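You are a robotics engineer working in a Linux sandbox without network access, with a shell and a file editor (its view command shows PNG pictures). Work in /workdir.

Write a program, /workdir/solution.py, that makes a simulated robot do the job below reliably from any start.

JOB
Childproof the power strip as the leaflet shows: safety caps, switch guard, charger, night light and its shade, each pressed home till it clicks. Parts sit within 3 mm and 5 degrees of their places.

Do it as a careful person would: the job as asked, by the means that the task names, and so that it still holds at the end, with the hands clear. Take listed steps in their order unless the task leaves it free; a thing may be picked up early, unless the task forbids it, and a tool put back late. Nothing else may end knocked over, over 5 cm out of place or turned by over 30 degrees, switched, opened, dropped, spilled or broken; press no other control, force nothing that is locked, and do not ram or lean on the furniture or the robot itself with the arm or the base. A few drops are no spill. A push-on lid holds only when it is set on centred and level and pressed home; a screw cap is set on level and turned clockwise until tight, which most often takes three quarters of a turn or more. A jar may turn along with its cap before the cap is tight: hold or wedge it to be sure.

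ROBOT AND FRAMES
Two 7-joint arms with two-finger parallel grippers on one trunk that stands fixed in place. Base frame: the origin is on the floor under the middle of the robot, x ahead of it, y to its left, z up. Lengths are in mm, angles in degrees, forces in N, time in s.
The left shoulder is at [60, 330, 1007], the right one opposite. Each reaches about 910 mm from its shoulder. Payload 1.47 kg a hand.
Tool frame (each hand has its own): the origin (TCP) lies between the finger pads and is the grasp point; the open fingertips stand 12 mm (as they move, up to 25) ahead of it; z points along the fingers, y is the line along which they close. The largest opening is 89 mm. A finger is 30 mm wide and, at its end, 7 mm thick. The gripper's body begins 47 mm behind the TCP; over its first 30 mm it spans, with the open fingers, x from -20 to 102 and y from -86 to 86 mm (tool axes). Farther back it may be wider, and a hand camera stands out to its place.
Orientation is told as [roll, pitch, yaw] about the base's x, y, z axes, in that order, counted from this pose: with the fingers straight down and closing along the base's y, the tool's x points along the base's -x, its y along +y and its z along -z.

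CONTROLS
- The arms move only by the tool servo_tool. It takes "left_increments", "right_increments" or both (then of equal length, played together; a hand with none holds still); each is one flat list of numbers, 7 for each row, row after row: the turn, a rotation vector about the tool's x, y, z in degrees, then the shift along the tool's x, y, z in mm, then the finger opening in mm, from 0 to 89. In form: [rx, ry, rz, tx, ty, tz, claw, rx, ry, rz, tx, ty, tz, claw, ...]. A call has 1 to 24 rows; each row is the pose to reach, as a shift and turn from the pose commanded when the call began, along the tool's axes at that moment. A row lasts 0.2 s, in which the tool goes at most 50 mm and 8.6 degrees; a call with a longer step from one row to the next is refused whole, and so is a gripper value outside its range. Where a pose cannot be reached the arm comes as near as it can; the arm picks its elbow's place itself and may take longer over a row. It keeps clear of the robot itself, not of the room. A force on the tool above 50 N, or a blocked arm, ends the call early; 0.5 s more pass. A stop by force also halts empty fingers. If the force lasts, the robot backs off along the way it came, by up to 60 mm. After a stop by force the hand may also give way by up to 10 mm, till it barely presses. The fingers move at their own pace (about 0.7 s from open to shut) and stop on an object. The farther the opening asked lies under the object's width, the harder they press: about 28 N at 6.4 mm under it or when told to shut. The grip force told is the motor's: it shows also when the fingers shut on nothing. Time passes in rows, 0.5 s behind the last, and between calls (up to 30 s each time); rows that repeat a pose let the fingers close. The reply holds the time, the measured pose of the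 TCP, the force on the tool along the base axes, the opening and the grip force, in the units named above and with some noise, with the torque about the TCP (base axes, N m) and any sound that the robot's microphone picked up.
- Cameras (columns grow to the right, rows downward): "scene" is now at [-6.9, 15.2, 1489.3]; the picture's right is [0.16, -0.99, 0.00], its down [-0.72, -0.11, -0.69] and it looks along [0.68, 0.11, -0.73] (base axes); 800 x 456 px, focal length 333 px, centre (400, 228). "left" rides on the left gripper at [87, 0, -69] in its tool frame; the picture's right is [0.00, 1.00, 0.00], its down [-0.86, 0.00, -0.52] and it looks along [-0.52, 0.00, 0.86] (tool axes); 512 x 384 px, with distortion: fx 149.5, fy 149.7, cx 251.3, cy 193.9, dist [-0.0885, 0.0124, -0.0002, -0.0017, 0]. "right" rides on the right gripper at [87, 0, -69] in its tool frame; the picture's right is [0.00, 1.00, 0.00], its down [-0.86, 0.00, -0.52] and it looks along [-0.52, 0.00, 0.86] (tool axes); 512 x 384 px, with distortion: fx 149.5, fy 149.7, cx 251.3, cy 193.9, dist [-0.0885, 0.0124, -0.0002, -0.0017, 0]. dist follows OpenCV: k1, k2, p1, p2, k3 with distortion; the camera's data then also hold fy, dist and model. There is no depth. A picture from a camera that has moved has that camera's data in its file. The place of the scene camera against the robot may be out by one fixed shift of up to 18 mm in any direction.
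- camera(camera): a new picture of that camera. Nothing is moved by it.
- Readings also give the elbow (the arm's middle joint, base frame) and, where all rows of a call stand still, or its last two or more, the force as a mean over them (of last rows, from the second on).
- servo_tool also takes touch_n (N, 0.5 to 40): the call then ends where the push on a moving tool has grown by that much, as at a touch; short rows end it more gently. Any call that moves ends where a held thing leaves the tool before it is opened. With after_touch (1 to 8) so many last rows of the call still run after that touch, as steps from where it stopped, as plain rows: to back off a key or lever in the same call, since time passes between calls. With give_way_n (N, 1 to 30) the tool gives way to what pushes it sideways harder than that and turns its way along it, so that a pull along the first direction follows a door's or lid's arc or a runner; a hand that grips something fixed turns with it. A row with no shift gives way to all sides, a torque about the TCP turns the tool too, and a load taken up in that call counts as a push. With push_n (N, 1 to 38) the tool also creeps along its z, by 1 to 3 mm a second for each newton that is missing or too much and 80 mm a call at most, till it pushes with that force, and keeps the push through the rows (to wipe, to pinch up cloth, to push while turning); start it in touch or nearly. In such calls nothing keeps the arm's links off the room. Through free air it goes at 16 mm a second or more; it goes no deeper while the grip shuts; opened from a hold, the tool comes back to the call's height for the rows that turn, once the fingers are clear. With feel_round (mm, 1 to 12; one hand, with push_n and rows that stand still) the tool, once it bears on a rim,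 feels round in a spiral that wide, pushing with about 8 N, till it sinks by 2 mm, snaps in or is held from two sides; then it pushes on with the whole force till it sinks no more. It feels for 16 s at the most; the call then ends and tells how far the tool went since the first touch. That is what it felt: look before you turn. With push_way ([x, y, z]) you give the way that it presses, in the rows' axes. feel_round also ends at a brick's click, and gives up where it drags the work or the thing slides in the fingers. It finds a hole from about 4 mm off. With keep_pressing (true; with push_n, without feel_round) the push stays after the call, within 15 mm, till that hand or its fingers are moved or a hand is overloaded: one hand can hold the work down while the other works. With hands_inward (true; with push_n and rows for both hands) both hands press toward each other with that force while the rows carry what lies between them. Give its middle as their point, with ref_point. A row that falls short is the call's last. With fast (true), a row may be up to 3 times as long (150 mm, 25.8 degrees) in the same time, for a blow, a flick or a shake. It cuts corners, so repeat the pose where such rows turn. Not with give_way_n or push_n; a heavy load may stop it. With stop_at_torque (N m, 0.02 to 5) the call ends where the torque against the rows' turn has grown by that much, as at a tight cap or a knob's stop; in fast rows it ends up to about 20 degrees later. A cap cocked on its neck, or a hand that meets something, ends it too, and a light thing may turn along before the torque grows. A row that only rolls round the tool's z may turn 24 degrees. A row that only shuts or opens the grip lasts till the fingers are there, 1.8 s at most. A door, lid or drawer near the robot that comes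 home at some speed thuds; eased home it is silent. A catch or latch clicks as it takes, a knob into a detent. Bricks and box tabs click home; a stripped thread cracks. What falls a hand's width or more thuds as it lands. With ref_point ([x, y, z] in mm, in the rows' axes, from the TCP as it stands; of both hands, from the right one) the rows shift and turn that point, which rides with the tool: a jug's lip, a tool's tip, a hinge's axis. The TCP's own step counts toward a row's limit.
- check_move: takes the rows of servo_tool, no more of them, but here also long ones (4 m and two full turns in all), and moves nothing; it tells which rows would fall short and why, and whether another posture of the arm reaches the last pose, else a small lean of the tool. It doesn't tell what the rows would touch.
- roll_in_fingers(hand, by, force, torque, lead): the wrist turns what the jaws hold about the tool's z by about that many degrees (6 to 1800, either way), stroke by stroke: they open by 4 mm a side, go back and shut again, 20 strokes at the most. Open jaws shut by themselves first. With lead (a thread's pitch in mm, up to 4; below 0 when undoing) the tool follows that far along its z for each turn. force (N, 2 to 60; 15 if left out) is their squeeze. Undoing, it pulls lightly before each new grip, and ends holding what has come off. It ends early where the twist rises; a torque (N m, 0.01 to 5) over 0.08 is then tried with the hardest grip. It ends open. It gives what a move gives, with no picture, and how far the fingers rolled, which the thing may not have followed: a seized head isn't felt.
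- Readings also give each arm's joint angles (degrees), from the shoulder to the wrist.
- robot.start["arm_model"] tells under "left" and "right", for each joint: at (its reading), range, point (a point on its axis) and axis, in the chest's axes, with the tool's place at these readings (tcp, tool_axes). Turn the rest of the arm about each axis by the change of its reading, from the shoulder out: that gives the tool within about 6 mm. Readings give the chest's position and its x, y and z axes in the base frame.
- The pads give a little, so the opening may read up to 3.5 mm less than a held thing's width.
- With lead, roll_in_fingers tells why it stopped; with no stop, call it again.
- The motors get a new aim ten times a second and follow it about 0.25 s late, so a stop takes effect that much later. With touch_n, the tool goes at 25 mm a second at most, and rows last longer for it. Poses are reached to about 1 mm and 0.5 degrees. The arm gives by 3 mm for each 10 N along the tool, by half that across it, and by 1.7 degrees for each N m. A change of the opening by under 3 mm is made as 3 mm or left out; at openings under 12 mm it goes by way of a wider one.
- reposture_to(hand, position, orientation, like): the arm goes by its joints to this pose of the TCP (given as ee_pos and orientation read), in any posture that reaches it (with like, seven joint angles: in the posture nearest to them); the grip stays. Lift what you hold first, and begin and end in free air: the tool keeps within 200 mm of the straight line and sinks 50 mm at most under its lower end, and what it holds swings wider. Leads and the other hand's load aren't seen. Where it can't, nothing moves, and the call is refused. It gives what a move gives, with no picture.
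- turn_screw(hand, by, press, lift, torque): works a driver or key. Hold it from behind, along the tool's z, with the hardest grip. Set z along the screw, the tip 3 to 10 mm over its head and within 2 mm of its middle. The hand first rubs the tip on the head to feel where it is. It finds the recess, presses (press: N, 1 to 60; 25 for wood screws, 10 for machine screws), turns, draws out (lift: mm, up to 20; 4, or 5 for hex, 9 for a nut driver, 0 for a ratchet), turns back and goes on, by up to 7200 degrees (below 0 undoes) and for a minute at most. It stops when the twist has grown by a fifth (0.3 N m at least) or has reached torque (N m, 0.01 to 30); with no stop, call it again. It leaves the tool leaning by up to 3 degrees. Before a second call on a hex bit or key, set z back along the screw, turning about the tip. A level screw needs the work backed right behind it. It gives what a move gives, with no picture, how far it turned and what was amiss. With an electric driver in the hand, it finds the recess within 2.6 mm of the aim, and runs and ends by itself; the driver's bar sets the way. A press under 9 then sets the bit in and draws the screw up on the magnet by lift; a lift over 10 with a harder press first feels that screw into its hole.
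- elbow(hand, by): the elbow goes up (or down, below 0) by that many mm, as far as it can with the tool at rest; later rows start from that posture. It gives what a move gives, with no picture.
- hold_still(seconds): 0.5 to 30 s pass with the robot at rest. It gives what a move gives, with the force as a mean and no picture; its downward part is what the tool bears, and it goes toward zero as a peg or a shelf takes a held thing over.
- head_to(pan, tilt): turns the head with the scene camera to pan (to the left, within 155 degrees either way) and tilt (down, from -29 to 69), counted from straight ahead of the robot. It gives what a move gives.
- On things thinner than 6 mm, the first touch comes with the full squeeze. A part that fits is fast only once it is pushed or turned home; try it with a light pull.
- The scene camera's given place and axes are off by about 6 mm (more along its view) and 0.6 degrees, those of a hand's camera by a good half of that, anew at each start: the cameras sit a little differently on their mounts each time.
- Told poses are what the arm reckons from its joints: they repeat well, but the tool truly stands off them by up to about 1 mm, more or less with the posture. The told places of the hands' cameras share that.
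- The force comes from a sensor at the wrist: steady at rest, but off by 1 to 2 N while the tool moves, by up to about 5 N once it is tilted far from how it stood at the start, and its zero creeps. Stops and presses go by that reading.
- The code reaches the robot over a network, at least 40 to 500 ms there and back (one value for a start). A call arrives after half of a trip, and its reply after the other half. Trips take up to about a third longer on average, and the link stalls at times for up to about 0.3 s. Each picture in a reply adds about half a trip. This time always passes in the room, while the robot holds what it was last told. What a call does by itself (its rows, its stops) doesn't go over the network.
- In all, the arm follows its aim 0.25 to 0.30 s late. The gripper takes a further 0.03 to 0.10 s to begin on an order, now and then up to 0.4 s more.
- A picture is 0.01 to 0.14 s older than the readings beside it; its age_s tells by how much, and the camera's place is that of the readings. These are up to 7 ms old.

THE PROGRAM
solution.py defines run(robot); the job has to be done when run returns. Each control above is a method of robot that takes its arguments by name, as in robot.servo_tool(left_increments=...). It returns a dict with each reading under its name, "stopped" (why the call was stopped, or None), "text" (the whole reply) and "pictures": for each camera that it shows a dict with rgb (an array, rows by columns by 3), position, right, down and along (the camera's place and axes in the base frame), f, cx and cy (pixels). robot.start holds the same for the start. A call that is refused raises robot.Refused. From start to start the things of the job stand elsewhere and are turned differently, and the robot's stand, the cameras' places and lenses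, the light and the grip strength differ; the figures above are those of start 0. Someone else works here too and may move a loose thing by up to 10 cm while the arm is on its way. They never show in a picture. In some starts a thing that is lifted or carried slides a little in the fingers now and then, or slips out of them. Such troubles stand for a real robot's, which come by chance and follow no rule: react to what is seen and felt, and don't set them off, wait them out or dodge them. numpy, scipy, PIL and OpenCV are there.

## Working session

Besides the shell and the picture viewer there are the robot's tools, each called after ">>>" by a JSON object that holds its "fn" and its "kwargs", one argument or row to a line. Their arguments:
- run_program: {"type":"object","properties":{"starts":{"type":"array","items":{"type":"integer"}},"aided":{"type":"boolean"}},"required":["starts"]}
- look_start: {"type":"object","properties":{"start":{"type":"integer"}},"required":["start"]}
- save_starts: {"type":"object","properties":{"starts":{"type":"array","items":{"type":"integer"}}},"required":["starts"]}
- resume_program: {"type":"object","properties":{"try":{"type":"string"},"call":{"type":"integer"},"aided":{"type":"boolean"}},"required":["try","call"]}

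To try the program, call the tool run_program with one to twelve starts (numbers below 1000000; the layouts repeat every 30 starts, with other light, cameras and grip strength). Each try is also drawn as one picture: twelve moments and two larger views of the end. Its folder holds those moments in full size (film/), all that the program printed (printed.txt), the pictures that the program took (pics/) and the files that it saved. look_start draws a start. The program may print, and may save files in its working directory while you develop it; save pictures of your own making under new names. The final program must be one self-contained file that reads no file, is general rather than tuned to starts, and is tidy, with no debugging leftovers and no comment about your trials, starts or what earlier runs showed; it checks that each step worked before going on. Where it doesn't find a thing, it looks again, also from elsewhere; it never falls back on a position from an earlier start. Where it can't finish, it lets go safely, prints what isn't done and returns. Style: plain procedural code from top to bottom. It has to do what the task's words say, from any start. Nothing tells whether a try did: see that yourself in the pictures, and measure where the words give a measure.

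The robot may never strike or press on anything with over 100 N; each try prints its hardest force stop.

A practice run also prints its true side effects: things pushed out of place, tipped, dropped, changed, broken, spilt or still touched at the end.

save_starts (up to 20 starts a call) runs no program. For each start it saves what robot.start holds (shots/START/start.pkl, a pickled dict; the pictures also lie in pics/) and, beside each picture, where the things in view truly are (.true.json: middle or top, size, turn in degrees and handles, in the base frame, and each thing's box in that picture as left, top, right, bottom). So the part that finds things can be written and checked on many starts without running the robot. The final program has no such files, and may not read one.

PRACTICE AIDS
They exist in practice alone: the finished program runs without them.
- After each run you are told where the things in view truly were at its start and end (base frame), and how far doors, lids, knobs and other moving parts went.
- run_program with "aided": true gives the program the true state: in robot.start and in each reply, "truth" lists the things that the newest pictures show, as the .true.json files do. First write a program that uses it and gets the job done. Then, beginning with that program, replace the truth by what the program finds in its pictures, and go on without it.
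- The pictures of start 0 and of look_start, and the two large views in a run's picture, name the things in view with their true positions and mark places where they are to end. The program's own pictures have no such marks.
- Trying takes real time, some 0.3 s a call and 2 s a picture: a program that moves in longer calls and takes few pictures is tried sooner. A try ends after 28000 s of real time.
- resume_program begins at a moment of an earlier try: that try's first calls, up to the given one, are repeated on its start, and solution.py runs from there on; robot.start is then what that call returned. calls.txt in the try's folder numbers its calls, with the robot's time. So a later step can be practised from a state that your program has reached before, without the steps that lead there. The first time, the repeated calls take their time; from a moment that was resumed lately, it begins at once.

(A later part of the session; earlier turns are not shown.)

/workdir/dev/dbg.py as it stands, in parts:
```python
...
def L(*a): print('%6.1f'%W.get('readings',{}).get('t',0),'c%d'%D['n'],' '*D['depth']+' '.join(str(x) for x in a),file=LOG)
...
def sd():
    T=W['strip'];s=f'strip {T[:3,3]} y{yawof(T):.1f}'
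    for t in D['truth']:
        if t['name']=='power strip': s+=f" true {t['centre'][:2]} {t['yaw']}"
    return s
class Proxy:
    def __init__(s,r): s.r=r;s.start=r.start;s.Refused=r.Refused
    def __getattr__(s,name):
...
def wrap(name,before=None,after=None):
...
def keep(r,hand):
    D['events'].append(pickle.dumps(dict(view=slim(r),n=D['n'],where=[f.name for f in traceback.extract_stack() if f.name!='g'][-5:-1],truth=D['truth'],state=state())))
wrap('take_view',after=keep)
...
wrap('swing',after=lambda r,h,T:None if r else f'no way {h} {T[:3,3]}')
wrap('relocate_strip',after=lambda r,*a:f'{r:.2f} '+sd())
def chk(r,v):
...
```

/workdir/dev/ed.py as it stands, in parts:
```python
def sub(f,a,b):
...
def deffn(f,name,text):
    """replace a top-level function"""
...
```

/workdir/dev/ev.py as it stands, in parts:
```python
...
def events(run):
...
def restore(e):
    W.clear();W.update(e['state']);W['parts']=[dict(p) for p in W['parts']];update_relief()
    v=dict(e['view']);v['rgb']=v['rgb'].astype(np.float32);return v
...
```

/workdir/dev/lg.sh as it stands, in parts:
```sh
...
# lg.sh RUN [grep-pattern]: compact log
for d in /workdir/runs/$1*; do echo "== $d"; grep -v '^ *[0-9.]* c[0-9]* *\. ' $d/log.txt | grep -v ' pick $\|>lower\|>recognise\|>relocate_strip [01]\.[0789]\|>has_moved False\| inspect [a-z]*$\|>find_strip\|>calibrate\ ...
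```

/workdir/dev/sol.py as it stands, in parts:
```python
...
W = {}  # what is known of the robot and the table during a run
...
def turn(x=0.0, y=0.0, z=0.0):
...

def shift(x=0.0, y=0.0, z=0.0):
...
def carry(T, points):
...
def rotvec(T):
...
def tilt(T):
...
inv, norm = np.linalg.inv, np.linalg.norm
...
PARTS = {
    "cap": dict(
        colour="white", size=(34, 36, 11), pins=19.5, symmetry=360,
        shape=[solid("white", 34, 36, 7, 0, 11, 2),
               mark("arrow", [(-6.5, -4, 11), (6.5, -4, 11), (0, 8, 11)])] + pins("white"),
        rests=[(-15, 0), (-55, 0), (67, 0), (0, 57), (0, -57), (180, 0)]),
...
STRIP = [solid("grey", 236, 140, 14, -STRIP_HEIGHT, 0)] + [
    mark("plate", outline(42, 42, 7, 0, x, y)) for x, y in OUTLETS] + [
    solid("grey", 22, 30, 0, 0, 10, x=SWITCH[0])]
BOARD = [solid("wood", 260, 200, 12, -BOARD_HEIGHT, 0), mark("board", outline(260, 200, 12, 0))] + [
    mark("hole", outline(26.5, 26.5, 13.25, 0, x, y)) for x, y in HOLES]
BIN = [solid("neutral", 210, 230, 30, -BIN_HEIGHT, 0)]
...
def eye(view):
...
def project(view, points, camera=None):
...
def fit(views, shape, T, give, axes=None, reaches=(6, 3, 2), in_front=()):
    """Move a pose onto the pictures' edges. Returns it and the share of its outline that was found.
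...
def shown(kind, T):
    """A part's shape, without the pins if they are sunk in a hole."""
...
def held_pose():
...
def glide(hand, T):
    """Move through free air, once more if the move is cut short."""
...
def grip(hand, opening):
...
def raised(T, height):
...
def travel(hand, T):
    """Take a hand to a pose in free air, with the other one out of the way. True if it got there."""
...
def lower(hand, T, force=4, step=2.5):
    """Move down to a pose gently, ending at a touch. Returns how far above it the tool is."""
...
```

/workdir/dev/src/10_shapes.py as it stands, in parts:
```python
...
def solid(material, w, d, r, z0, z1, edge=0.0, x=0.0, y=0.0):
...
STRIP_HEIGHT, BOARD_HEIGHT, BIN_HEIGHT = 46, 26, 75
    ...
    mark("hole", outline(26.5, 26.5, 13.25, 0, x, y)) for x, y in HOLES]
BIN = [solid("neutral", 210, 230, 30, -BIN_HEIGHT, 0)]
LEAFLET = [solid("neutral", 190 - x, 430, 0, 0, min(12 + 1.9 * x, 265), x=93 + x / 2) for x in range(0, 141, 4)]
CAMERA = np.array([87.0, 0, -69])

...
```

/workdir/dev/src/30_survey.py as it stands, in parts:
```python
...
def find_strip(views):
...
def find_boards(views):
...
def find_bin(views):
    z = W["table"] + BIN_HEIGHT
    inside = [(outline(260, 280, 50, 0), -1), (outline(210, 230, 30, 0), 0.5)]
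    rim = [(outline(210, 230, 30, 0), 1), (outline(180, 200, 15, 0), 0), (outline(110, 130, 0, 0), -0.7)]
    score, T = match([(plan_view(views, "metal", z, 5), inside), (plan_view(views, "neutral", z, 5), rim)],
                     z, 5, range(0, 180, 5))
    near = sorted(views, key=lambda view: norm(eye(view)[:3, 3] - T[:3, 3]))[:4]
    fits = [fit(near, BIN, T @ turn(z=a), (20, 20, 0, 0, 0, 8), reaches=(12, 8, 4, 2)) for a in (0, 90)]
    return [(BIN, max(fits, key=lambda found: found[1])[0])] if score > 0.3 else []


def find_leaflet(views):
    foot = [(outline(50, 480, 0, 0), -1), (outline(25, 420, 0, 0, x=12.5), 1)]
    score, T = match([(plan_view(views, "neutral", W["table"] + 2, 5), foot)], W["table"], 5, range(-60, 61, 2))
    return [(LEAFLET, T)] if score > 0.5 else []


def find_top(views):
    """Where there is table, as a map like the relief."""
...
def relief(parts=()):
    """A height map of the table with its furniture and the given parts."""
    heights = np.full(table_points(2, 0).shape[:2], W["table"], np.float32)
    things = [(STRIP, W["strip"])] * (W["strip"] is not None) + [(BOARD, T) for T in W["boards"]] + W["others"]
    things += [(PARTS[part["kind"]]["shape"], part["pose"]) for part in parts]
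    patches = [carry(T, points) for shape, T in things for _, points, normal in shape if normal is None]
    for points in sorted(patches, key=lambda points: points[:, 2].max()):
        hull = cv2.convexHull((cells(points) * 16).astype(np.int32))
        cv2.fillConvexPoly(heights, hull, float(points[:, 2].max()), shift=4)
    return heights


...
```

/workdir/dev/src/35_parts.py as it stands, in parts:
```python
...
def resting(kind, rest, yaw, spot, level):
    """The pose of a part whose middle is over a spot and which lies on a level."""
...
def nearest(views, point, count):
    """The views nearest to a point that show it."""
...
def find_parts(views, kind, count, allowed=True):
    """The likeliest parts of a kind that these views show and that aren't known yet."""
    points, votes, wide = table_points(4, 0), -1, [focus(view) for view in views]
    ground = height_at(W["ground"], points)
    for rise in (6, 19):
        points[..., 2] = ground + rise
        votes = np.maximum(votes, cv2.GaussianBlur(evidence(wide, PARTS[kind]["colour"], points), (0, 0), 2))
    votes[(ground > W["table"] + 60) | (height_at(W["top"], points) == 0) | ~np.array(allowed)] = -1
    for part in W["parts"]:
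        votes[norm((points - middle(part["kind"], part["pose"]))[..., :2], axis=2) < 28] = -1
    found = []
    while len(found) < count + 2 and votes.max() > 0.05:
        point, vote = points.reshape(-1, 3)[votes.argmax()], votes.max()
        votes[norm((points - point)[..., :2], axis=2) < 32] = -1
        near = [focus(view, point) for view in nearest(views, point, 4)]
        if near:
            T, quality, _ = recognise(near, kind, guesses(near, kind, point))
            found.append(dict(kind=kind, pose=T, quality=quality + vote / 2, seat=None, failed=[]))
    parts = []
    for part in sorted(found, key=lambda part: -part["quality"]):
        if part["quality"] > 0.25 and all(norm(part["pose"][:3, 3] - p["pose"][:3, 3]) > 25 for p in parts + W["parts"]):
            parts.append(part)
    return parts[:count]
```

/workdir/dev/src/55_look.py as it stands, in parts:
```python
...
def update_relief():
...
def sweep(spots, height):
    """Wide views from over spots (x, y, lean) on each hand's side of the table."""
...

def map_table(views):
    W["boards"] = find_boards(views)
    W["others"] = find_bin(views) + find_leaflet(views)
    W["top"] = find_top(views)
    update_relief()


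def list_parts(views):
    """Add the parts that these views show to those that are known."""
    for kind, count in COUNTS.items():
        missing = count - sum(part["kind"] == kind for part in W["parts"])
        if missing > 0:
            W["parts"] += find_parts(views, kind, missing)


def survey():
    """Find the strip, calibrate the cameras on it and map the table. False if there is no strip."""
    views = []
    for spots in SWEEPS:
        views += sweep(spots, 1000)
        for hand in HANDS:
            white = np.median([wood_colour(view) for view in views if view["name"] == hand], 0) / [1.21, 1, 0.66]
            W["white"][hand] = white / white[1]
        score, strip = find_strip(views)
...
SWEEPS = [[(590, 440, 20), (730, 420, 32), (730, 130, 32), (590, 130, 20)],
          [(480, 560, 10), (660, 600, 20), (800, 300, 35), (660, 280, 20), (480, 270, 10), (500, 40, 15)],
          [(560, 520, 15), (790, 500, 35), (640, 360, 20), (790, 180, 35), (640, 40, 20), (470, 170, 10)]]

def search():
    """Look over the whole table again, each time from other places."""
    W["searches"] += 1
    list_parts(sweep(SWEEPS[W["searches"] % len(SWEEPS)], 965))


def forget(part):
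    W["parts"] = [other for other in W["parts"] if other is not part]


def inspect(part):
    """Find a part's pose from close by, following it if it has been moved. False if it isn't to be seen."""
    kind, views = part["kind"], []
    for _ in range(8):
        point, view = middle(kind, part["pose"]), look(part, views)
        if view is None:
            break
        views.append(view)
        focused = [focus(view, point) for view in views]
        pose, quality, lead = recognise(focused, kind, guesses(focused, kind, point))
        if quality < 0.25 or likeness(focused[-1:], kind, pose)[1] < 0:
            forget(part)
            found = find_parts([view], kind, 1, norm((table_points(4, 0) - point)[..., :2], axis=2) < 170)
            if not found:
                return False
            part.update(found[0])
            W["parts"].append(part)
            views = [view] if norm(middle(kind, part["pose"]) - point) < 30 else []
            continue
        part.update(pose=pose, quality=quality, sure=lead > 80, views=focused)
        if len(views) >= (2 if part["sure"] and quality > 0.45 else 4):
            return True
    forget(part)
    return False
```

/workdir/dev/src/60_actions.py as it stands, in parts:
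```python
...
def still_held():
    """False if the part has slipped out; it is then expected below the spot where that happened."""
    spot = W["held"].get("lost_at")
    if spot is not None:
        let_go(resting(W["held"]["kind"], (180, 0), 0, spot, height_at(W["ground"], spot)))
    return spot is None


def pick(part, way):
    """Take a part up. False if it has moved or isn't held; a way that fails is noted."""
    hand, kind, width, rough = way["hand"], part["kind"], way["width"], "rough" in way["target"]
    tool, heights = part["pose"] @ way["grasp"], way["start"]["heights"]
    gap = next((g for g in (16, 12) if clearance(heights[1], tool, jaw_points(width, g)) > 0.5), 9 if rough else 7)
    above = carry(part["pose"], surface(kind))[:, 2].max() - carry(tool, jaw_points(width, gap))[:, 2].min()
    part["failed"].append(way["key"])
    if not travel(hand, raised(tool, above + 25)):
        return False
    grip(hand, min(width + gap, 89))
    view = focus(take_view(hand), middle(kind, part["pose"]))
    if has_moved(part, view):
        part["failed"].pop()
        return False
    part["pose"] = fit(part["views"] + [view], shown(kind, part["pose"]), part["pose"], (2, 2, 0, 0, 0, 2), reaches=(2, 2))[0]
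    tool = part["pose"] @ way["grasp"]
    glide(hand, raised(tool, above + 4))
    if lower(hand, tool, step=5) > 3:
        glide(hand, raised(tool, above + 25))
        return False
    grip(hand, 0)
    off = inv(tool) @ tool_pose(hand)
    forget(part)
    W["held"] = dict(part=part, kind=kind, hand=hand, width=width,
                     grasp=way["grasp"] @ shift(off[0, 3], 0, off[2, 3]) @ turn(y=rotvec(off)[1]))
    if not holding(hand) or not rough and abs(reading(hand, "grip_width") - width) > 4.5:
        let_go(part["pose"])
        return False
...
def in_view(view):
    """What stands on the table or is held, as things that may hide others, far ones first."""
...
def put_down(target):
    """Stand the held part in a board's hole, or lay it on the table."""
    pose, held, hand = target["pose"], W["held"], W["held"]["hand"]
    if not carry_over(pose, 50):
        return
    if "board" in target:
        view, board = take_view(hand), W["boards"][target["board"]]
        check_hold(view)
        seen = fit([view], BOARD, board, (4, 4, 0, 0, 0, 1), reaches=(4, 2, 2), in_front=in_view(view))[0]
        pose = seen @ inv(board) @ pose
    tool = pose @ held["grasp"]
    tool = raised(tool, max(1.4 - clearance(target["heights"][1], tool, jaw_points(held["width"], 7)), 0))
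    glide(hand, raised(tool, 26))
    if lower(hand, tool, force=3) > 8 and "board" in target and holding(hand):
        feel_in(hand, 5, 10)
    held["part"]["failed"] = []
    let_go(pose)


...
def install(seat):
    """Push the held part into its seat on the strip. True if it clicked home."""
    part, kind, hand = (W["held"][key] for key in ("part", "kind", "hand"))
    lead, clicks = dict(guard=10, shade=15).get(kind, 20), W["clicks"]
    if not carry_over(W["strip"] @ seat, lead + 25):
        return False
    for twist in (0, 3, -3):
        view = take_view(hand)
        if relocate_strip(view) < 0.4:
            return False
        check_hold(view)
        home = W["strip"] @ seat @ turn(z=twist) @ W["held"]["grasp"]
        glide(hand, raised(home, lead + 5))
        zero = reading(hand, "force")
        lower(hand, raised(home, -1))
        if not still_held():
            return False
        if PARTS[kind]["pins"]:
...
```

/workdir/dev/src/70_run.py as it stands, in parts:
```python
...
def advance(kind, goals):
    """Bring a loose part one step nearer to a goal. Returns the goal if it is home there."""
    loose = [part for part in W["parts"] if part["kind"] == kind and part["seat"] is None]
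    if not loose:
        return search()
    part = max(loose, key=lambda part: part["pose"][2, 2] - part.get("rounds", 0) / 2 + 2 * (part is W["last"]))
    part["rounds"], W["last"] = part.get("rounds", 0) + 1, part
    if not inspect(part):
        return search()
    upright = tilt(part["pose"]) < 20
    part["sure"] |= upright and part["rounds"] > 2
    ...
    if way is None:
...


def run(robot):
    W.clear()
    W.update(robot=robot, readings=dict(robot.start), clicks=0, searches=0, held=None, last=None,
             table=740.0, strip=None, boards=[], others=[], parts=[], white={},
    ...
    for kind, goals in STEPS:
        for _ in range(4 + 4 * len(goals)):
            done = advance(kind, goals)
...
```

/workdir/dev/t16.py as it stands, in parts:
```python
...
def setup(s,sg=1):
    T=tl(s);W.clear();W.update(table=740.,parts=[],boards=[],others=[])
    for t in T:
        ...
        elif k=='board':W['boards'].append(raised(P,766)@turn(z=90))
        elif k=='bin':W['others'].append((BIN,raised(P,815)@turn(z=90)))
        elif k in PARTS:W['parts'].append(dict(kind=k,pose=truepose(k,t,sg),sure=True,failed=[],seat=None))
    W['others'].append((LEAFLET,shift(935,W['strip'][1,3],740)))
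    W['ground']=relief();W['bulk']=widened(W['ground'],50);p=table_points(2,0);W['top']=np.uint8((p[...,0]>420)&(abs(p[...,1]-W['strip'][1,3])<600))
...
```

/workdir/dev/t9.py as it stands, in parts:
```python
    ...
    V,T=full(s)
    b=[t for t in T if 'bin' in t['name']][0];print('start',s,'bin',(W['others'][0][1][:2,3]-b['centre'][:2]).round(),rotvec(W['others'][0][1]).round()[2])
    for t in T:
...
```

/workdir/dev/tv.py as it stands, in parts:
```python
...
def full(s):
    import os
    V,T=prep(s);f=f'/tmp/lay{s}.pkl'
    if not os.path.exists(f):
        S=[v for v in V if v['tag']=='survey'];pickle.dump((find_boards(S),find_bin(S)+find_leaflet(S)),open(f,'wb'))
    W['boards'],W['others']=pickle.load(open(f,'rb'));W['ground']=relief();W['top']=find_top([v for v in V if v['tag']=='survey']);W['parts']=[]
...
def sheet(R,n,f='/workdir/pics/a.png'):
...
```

View /workdir/runs/017_start5/film.png

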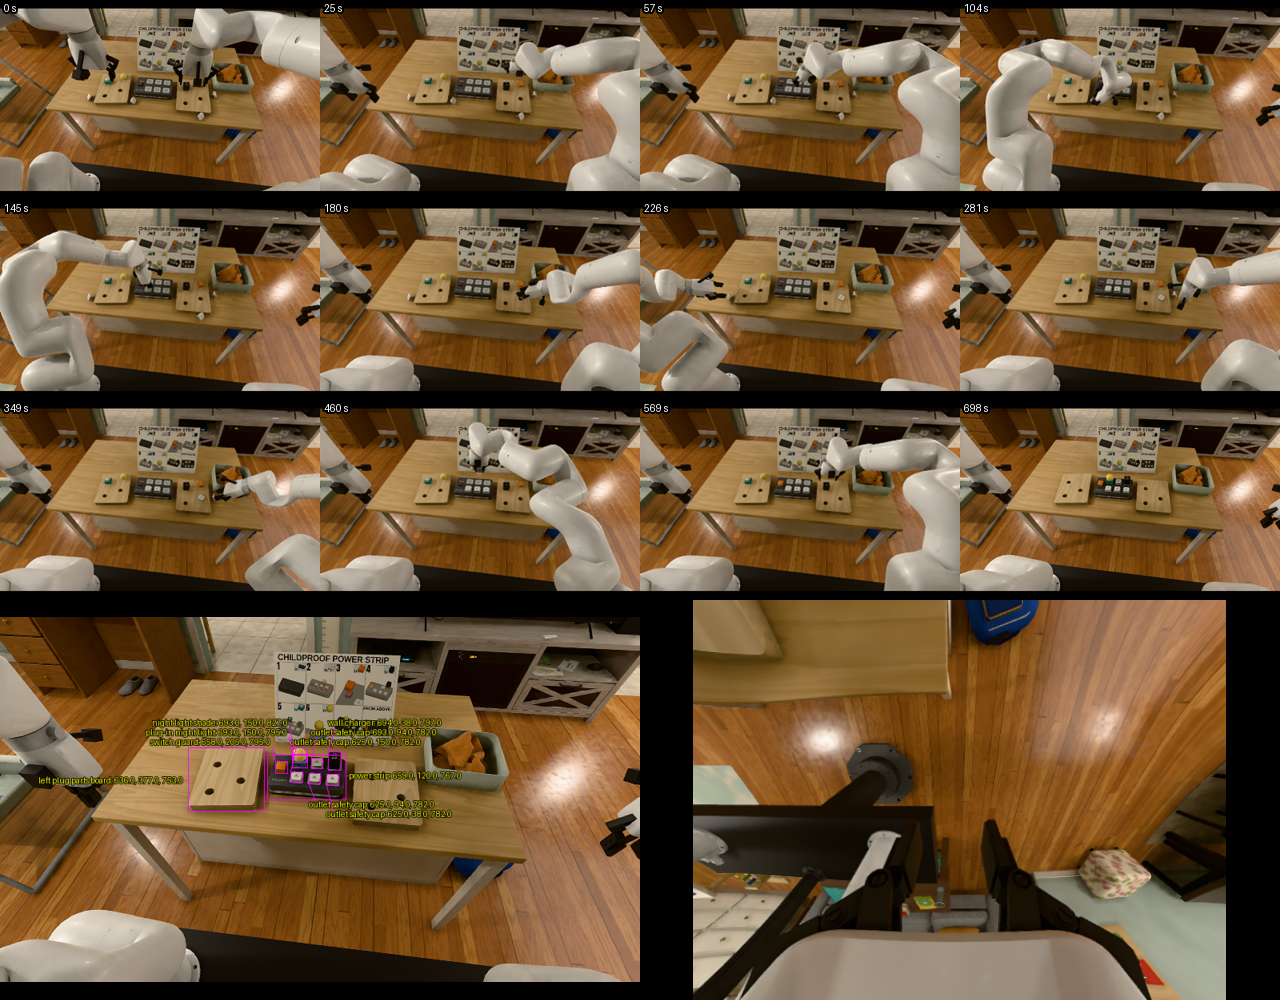

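```bash
cd /workdir; cat > dev/lr.sh <<'E'
#!/bin/bash
# lr.sh RUN from to : raw log between calls
awk -v a=$2 -v b=$3 '{n=substr($2,2)+0} n>=a && n<=b' /workdir/runs/$1*/log.txt | sed 's/^ *[0-9.]* //; s/  */ /g; s/the force on the tool changed by as much as was asked/TOUCH/; s/ ([a-z]* hand)//' | cut -c1-${4:-200}
E
bash dev/lr.sh 017_start5 96 104; echo; bash dev/lr.sh 017_start5 146 152; echo;  bash dev/lr.sh 017_start5 159 161; echo; bash dev/lr.sh 017_start5 167 172; bash dev/lr.sh 017_start5 178 184; echo; bash dev/lr.sh 017_start5 191 207
```

```text
c97 >has_moved False like 0.91 share 0.91
c99 . servo r {'touch_n': 4} [600.4, -175.7, 793.0] [-0.1, 0.1, -29.3] F [-0.2 0.4 -0.3] w 50.0 
c99 >lower -0.2
c101 . servo r {} [600.1, -176.2, 852.4] [-0.1, 0.0, -29.3] F [-0.3 -0.5 -0.3] w 0.0 2: the held thing left the tool 
c104 >still_held DROPPED
c104 >pick False cap@[ 600.1 -176.3 781.5] y0 t180 ERR[ 0.1 -0.3 20.5] dy-61 dt180 w 27.9
c104 inspect cap

c148 . servo r {} [655.1, -275.2, 828.0] [-0.8, 2.7, 86.0] F [ 2.1 -0.3 5.2] w 50.4 
c149 >has_moved False like 0.65 share 0.29
c150 . servo r {} [654.7, -275.2, 805.3] [0.0, 2.8, 85.9] F [ 1. -0.9 4. ] w 51.7 
c151 . servo r {'touch_n': 4} [655.0, -275.8, 801.3] [-0.2, 2.6, 85.8] F [ 0.2 -0.6 3.9] w 51.7 4: TOUCH 
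c151 >lower 14.2
c152 >pick False cap@[ 653.8 -260.3 752.1] y86 t57 ERR[ 4.8 -0.3 0.1] dy5 dt0 w 50.0
c152 inspect cap

c161 . servo r {} [629.9, -281.0, 832.2] [2.9, 57.3, -104.8] F [ 0.4 0.3 14.1] w 89.7 
c161 >travel FAILED right [ 626.8 -281.9 825. ] at [ 629.9 -281. 832.2]
c161 >pick False cap@[ 634.6 -257.2 752.3] y73 t57 ERR[ 0.6 -0.2 0.3] dy-0 dt0 w 89.7
c161 inspect cap

c169 >has_moved False like 0.94 share 0.91
c171 . servo r {'touch_n': 4} [626.1, -283.3, 790.6] [0.2, -42.1, 72.1] F [-0.1 -0.2 0. ] w 51.7 5: TOUCH 
c171 >lower 17.9
c172 >pick False cap@[ 634.3 -257.2 752.3] y72 t57 ERR[ 0.3 -0.2 0.3] dy-1 dt0 w 51.7
c172 inspect cap
c181 >has_moved False like 0.89 share 0.88
c183 . servo r {'touch_n': 4} [627.1, -283.3, 789.3] [0.2, 41.8, -107.6] F [ 0.1 -0.3 -0.2] w 51.7 5: TOUCH 
c183 >lower 16.9
c184 >pick False cap@[ 634.4 -257.1 752. ] y73 t57 ERR[ 0.4 -0.1 -0. ] dy-0 dt0 w 51.7
c184 inspect cap

c194 >has_moved False like 0.95 share 0.91
c195 . servo r {} [624.4, -285.5, 805.8] [0.3, 71.9, -107.2] F [-0.3 -0.5 0.2] w 51.7 1: the force on the tool passed its limit at 50 N (the readings are from after the stop) 
c197 . servo r {'touch_n': 4} [625.5, -285.6, 768.7] [-0.1, 72.0, -107.6] F [0. 0.2 0.4] w 51.7 
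c197 >lower 0.2
c199 >pick True cap@[ 634.2 -257.2 752. ] y73 t57 ERR[ 0.2 -0.2 -0. ] dy-0 dt0 w 35.9
c199 put_down 
c202 >check_hold believed cap@[555.6 -85.3 811.5] y30 t0 ERR[1.6 1.7 2.5] dy-0 dt-4 || fit 0.85 ERR[0.3 0.9 2. ] dy-0 dt-1 pitch -3.0
c204 . servo r {'touch_n': 3} [555.3, -86.1, 798.3] [0.1, 15.0, -150.1] F [-0.5 0.1 0.6] w 35.9 11: TOUCH 
c204 >lower 2.9
c206 inspect cap
```

```bash
cd /workdir; bash dev/lr.sh 017_start5 50 66 150; echo; bash dev/lr.sh 017_start5 278 302 150; echo; bash dev/lr.sh 017_start5 358 384 150
```

```text
c50 >relocate_strip 1.00 strip [660. 119.9 786.9] y-89.9 true [660.0, 120.0] -90.0
c50 >check_hold believed cap@[626.5 149.3 827.4] y-90 t0 ERR[0.5 0.3 0.4] dy-0 dt0 || fit 0.36 ERR[ 0.5 0.6 -0.5] dy-0 dt1 pitch -0.4
c52 . servo l {'touch_n': 4} [626.0, 155.9, 832.4] [0.0, 15.0, 89.8] F [ 0.1 -0.7 -2.8] w 35.9 6: TOUCH 
c52 >lower 17.1
c53 . servo l {'push_n': 30, 'feel_round': 4} [624.6, 158.0, 822.3] [-0.7, 16.1, 89.8] F [-0.2 -0.7 -1.3] w 35.9 15: it sank and bears again, or is he
c55 press_on_top 
c58 . servo l {'touch_n': 4} [625.2, 142.2, 828.5] [-0.6, 16.0, 89.8] F [-0.1 0.1 0.4] w 0.0 15: TOUCH 
c58 >lower 4.8
c59 . servo l {} [625.2, 142.2, 828.4] [-0.7, 16.0, 89.8] F [-2.4 0.7 5.1] w 0.0 
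c60 . servo l {} [625.4, 141.9, 828.4] [-0.9, 16.0, 89.8] F [-2.5 0.4 9. ] w 0.0 
c61 . servo l {} [625.3, 141.9, 828.3] [-1.1, 15.9, 89.7] F [-2.9 0.9 13.4] w 0.0 
c62 . servo l {} [625.3, 141.7, 828.2] [-1.4, 16.0, 89.7] F [-2.7 0.1 16.9] w 0.0 
c63 . servo l {} [625.4, 141.6, 827.0] [-1.7, 16.0, 89.6] F [-1. 0.2 18.6] w 0.0 
c64 . servo l {} [625.2, 141.5, 824.5] [-1.7, 16.0, 89.6] F [-0.2 0.1 18.6] w 0.0 snap 
c66 >press_on_top -1.2
c66 >install True
c66 inspect cap

c278 >relocate_strip 0.94 strip [659.1 120.2 786.9] y-89.6 true [659.0, 120.0] -90.0
c278 >check_hold believed guard@[658.7 205.5 831.1] y90 t0 ERR[0.7 0.5 1.1] dy-1 dt0 || fit 1.00 ERR[0.7 0.7 2.1] dy-1 dt1 pitch 0.8
c280 . servo l {'touch_n': 4} [658.8, 201.4, 823.7] [0.0, 29.9, 90.4] F [-0.1 -0.8 -0.3] w 38.0 6: TOUCH 
c280 >lower 7.3
c283 . servo l {} [659.0, 201.6, 817.7] [0.0, 29.9, 90.4] F [-2.2 -0.1 5. ] w 38.0 
c284 . servo l {} [658.9, 201.6, 817.6] [-0.2, 29.9, 90.3] F [-2.7 -0.8 9.2] w 38.0 
c285 . servo l {} [658.8, 201.6, 817.6] [-0.4, 29.9, 90.2] F [-3.1 -0.5 13.3] w 38.0 
c286 . servo l {} [658.6, 201.6, 817.5] [-0.8, 29.9, 90.0] F [-1.4 -0.7 16.9] w 38.0 
c287 . servo l {} [658.5, 201.7, 817.4] [-0.9, 30.0, 89.9] F [-1.5 -1.4 18.1] w 38.0 
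c288 . servo l {} [658.4, 201.6, 817.3] [-1.1, 29.9, 89.9] F [-0.8 -0.7 19.2] w 38.0 
c291 press_on_top 
c294 . servo l {'touch_n': 4} [658.2, 204.8, 834.1] [-1.1, 30.1, 89.8] F [-1.1 -0.3 2.9] w 0.0 
c294 >lower 2.4
c295 . servo l {} [658.3, 204.7, 833.9] [-1.2, 30.1, 89.8] F [-1.7 0.1 7.1] w 0.0 
c296 . servo l {} [658.2, 204.6, 833.8] [-1.4, 30.1, 89.7] F [-2.3 0.3 11.3] w 0.0 
c297 . servo l {} [658.1, 204.5, 833.7] [-1.7, 30.1, 89.5] F [-2.5 0. 15.4] w 0.0 
c298 . servo l {} [658.0, 204.5, 833.6] [-2.0, 30.1, 89.4] F [-3.2 0.2 19.5] w 0.0 
c299 . servo l {} [657.7, 204.5, 833.2] [-2.2, 30.1, 89.3] F [-2.8 0.2 21.9] w 0.0 
c300 . servo l {} [657.3, 204.8, 832.1] [-2.4, 30.2, 89.1] F [-2.5 -0.4 25.6] w 0.0 snap 
c302 >press_on_top -1.6
c302 >install True
c302 inspect charger

c358 >relocate_strip 0.76 strip [659.2 120. 786.9] y-89.5 true [659.0, 120.0] -90.0
c358 >check_hold believed shade@[693.1 150.6 867.2] y-30 t0 ERR[0.1 0.6 0.2] dy0 dt0 || fit 0.82 ERR[-1.4 1.5 -0.6] dy0 dt1 pitch -1.4
c360 . servo l {'touch_n': 4} [693.7, 150.2, 838.0] [0.1, -0.1, 150.4] F [0. 0.2 0. ] w 41.6 9: TOUCH 
c360 >lower 2.2
c361 . servo l {} [693.7, 150.1, 837.9] [0.1, 0.0, 150.4] F [-2.1 0.8 4.1] w 41.6 
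c362 . servo l {} [693.7, 150.1, 837.9] [0.0, 0.2, 150.3] F [-1.6 0.1 7.3] w 41.6 
c363 . servo l {} [693.5, 150.1, 837.8] [0.0, 0.3, 150.4] F [-1.3 0.4 10.8] w 41.6 
c364 . servo l {} [693.6, 150.1, 837.8] [-0.1, 0.4, 150.4] F [-3.7 1.3 14.9] w 41.6 
c365 . servo l {} [693.4, 150.1, 837.7] [-0.1, 0.8, 150.4] F [-0.7 0.5 15.9] w 41.6 
c366 . servo l {} [693.4, 150.1, 837.7] [-0.1, 0.9, 150.4] F [-1.4 0.8 17.4] w 41.6 
c367 . servo l {} [693.4, 150.1, 837.7] [-0.2, 0.9, 150.4] F [-2.3 0.9 18.9] w 41.6 
c370 press_on_top 
c373 . servo l {'touch_n': 4} [692.5, 150.4, 869.0] [-0.4, 0.8, 150.4] F [-0.1 0.3 0.4] w 0.0 15: TOUCH 
c373 >lower 2.5
c374 . servo l {} [692.8, 150.2, 868.9] [-0.4, 1.0, 150.4] F [-1.7 0.8 4.1] w 0.0 
c375 . servo l {} [692.7, 150.2, 868.9] [-0.5, 1.1, 150.4] F [-2. 1.1 7.9] w 0.0 
c376 . servo l {} [692.5, 150.3, 868.8] [-0.5, 1.4, 150.4] F [-1.2 0.4 10.3] w 0.0 
c377 . servo l {} [692.4, 150.3, 868.8] [-0.6, 1.6, 150.4] F [-0.9 0.9 13.6] w 0.0 
c378 . servo l {} [692.2, 150.4, 868.7] [-0.6, 1.9, 150.4] F [-0.8 0.5 16.7] w 0.0 
c379 . servo l {} [692.3, 150.4, 868.7] [-0.6, 2.0, 150.4] F [-2.2 1. 20.6] w 0.0 
c380 . servo l {} [692.2, 150.4, 868.6] [-0.7, 2.1, 150.4] F [-2.4 1.4 23.9] w 0.0 
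c381 . servo l {} [691.8, 150.4, 868.3] [-0.8, 2.4, 150.4] F [-2.2 0.8 26.9] w 0.0 
c382 . servo l {} [691.5, 151.0, 867.5] [-0.8, 2.6, 150.4] F [-1.1 1.1 29. ] w 0.0 snap 
c384 >press_on_top -1.0
c384 >install True
```

```bash
cd /workdir/dev; cat > t23.py <<'E'
from ev import *
E=events(sys.argv[1]);R=[]
for n in map(int,sys.argv[2:]):
    e=min(E,key=lambda e:abs(e['n']-n));v=restore(e);im=v['rgb'].astype(np.uint8).copy()
    for shape,T in W['others'][:1]+[(BOARD,b) for b in W['boards']]+([(STRIP,W['strip'])] if W['strip'] is not None else [])+[(PARTS[p['kind']]['shape'][:1],p['pose']) for p in W['parts']]:
        for _,pts,_ in shape:
            top=pts[pts[:,2]>pts[:,2].max()-.01] if len(shape)>1 or shape is BIN or len(pts)==40 else pts
            P=carry(T,top);h=cv2.convexHull(top[:,:2].astype(np.float32),returnPoints=False)[:,0];P=P[h]
            P=np.vstack([np.linspace(a,b,8) for a,b in zip(P,np.roll(P,-1,0))])
            if ((P-eye(v)[:3,3])@eye(v)[:3,2]).min()>10: cv2.polylines(im,[project(v,P).astype(np.int32)],True,(255,0,255),1)
    R.append(im[:310])
    print(e['n'],e['where'][-2:],[(t['name'][-8:],t['centre'],t['yaw'],t['size']) for t in e['truth'] if 'bin' in t['name']],[(T[:3,3],round(rotvec(T)[2])) for _,T in W['others']])
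sheet(R,3)
E
python t23.py 017_start5 141 145 149 155 158 169
```

```text
143 ['inspect', 'look'] [('ndry bin', [805.0, -385.0, 777.0], -90.0, [230.0, 210.0, 75.0])] [(array([ 805.62, -386.24,  815.  ]), 0), (array([855.,  60., 740.]), 2)]
145 ['inspect', 'look'] [('ndry bin', [805.0, -385.0, 777.0], -90.0, [230.0, 210.0, 75.0])] [(array([ 805.62, -386.24,  815.  ]), 0), (array([855.,  60., 740.]), 2)]
149 ['advance', 'pick'] [('ndry bin', [774.0, -380.0, 777.0], -88.0, [230.0, 210.0, 75.0])] [(array([ 805.62, -386.24,  815.  ]), 0), (array([855.,  60., 740.]), 2)]
156 ['inspect', 'look'] [('ndry bin', [771.0, -385.0, 777.0], -93.0, [230.0, 210.0, 75.0])] [(array([ 805.62, -386.24,  815.  ]), 0), (array([855.,  60., 740.]), 2)]
158 ['inspect', 'look'] [('ndry bin', [771.0, -385.0, 777.0], -93.0, [230.0, 210.0, 75.0])] [(array([ 805.62, -386.24,  815.  ]), 0), (array([855.,  60., 740.]), 2)]
169 ['advance', 'pick'] [('ndry bin', [778.0, -383.0, 777.0], -92.0, [230.0, 210.0, 75.0])] [(array([ 805.62, -386.24,  815.  ]), 0), (array([855.,  60., 740.]), 2)]
```

View /workdir/pics/a.png

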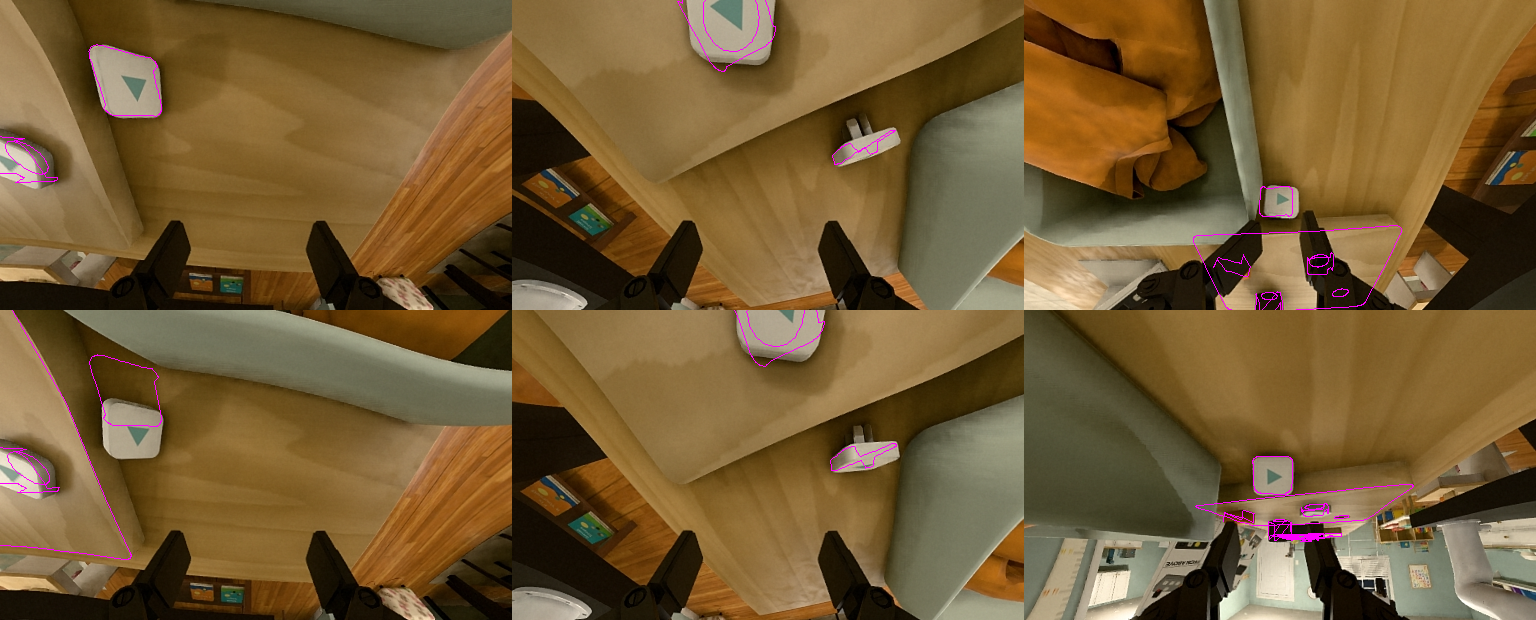

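```bash
cd /workdir/dev; python - <<'E'
from ed import *
sub('src/10_shapes.py','''BIN = [solid("neutral", 210, 230, 30, -BIN_HEIGHT, 0)]
''','''BIN = [solid("neutral", 210, 230, 30, -BIN_HEIGHT, 0)]
BIN_ROOM = [solid("neutral", 216, 236, 10, -BIN_HEIGHT, 6)]
''')
f='src/30_survey.py'
sub(f,'return [(BIN, max(fits, key=lambda found: found[1])[0])] if score > 0.3 else []','return dict(bin=(BIN_ROOM, max(fits, key=lambda found: found[1])[0])) if score > 0.3 else {}')
sub(f,'return [(LEAFLET, T)] if score > 0.5 else []','return dict(leaflet=(LEAFLET, T)) if score > 0.5 else {}')
sub(f,'[(BOARD, T) for T in W["boards"]] + W["others"]\n','[(BOARD, T) for T in W["boards"]]\n    things += W["others"].values()\n')
f='src/55_look.py'
deffn(f,'map_table','''
def map_table(views):
    W["boards"] = max(find_boards(views), W["boards"], key=len)
    W["others"] |= find_bin(views) | find_leaflet(views)
    W["top"] = find_top(views) | W.get("top", 0)
    update_relief()


def around(T):
    """The parts near a pose, held or not, as things that may hide what is there."""
    parts = W["parts"] + ([dict(W["held"], pose=held_pose())] if W["held"] else [])
    return [(shown(part["kind"], part["pose"]), part["pose"]) for part in parts
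            if norm((part["pose"] - T)[:2, 3]) < 200]


def relocate_strip(views, guess):
    """Fit the strip's pose to these views. False if it isn't about where it is guessed to be."""
    pose, share = fit(views, STRIP, guess, (5, 5, 0, 0, 0, 3), reaches=(4, 2, 2), in_front=around(guess))
    if share > 0.45:
        W["strip"] = pose
        update_relief()
    return share > 0.45
''')
deffn(f,'search','''
def search():
    """Look over the whole table again, each time from other places."""
    W["searches"] += 1
    views = sweep(SWEEPS[W["searches"] % len(SWEEPS)], 965)
    if not relocate_strip(nearest(views, W["strip"][:3, 3], 3), W["strip"]):
        guess = find_strip(views)[1]
        guess[2, 3] = W["strip"][2, 3]
        relocate_strip(nearest(views, guess[:3, 3], 3), guess)
    map_table(views)
    list_parts(views)
    W["stale"] = False
''')
f='src/60_actions.py'
deffn(f,'in_view',None);deffn(f,'relocate_strip',None)
sub(f,'in_front=in_view(view))[0]','in_front=around(board))[0]')
sub(f,'''        if relocate_strip(view) < 0.4:
            return False''','''        if not relocate_strip([view], W["strip"]):
            W["stale"] = True
            return False''')
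sub(f,'''    if not travel(hand, raised(tool, above + 25)):
        return False
    grip(hand, min(width + gap, 89))
''','''    grip(hand, min(width + gap, 89))
    if not travel(hand, raised(tool, above + 25)):
        return False
''')
sub(f,'''    glide(hand, raised(tool, above + 4))
    if lower(hand, tool, step=5) > 3:
        glide(hand, raised(tool, above + 25))
''','''    glide(hand, raised(tool, above + 20))
    if lower(hand, tool, step=5) > 3:
        glide(hand, raised(tool, above + 40))
        W["stale"] = len(part["failed"]) > 1
''')
sub(f,'resting(W["held"]["kind"], (180, 0), 0,','resting(W["held"]["kind"], (0, 0), 0,')
f='src/70_run.py'
sub(f,'''    loose = [part for part in W["parts"] if part["kind"] == kind and part["seat"] is None]
    if not loose:
        return search()
    part = max(loose, key=lambda part: part["pose"][2, 2] - part.get("rounds", 0) / 2 + 2 * (part is W["last"]))
    part["rounds"], W["last"] = part.get("rounds", 0) + 1, part
''','''    loose = [part for part in W["parts"] if part["kind"] == kind and part["seat"] is None]
    if not loose or W["stale"]:
        return search()
    part = min(loose, key=lambda part: (part["rounds"] // 4, part["rounds"] % 4 == 0, tilt(part["pose"])))
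    part["rounds"] += 1
''')
sub(f,'held=None, last=None,','held=None, stale=False,')
sub(f,'others=[]','others={}')
sub(f,'range(4 + 4 * len(goals))','range(6 + 4 * len(goals))')
sub('src/35_parts.py','seat=None, failed=[]))','seat=None, failed=[], rounds=0))')
sub('src/55_look.py','part.update(found[0])','part.update(found[0], rounds=part["rounds"])')
sub('dbg.py',"wrap('relocate_strip',after=lambda r,*a:f'{r:.2f} '+sd())","wrap('relocate_strip',after=lambda r,v,g:f\"{r} {fit(v,STRIP,W['strip'],(5,5,0,0,0,3),reaches=(2,),in_front=around(g))[1]:.2f} \"+sd())")
sub('dbg.py',"D['events'].append(pickle","""for t in D['truth']:
        if 'bin' in t['name'] or 'board' in t['name'] or 'leaflet' in t['name']:
            o=D.setdefault('furn',{}).setdefault(t['name'],t)
            if norm(np.subtract(o['centre'],t['centre']))>2.5: L('MOVED',t['name'],o['centre'],t['centre']);D['furn'][t['name']]=t
    D['events'].append(pickle""")
sub('t16.py',"boards=[],others=[]","boards=[],others={}");sub('t16.py',"W['others'].append((BIN,raised(P,815)@turn(z=90)))","W['others']['bin']=(BIN_ROOM,raised(P,815)@turn(z=90))")
sub('t16.py',"W['others'].append((LEAFLET,shift(935,W['strip'][1,3],740)))","W['others']['leaflet']=(LEAFLET,shift(935,W['strip'][1,3],740))")
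sub('tv.py',"f=f'/tmp/lay{s}.pkl'","f=f'/tmp/layb{s}.pkl'");sub('tv.py',"find_bin(S)+find_leaflet(S)","find_bin(S)|find_leaflet(S)")
sub('t9.py',"""    b=[t for t in T if 'bin' in t['name']][0];print('start',s,'bin',(W['others'][0][1][:2,3]-b['centre'][:2]).round(),rotvec(W['others'][0][1]).round()[2])""","    print('start',s)")
sub('ev.py',"W['parts']=[dict(p) for p in W['parts']];","W['parts']=[dict(p) for p in W['parts']];W['others']=W['others'] if isinstance(W['others'],dict) else dict(enumerate(W['others']));")
sub('t23.py',"W['others'][:1]","list(W['others'].values())[:1]");sub('t23.py',"for _,T in W['others']]","for _,T in W['others'].values()]")
sub('lg.sh',r">relocate_strip [01]\.[0789]",r">relocate_strip True [01]\.[0789]")
E
cat > sm.sh <<'E'
#!/bin/bash
# sm.sh RUN: only the notable lines
for d in /workdir/runs/$1*; do echo "== $(basename $d)"; python3 - $d <<'P'
import sys,re
for l in open(sys.argv[1]+'/log.txt'):
    l=re.sub(' +',' ',l.strip());s=l.split(' ',1)[-1];show=False
    if re.search(r'Traceback|Error|File "|FAILED|DROPPED|MOVED|pick False|install False|inspect False|has_moved True|search|NONE|BED|relocate_strip (False|True 0\.[456])|passed its limit|blocked|no way (left|right)|thud|sure False',l): show=True
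    m=re.search(r'>(inspect|check_hold).*?ERR\[(.*?)\] dy(\S+) dt(\S+)',l)
    if m:
        e=[abs(float(x)) for x in m[2].split()];t=int(re.search(r' t(\d+) ',l)[1])
        if max(e)>2.2 or abs(int(m[4]))>2 or abs(int(m[3]))>2 and abs(t-90)>10: show=True
    m=re.search(r'\. (servo|repos) \w \{\} .* F \[(.*?)\] w (\S+)',l)
    if m and m[1]=='repos' and max(abs(float(x)) for x in m[2].split())>5: show=True
    if show: print(' ',s.replace('the force on the tool ','').replace('(the readings are from after the stop)','').replace('believed ','')[:165])
P
done
E
bash mk.sh
```

```text
(no output)
```

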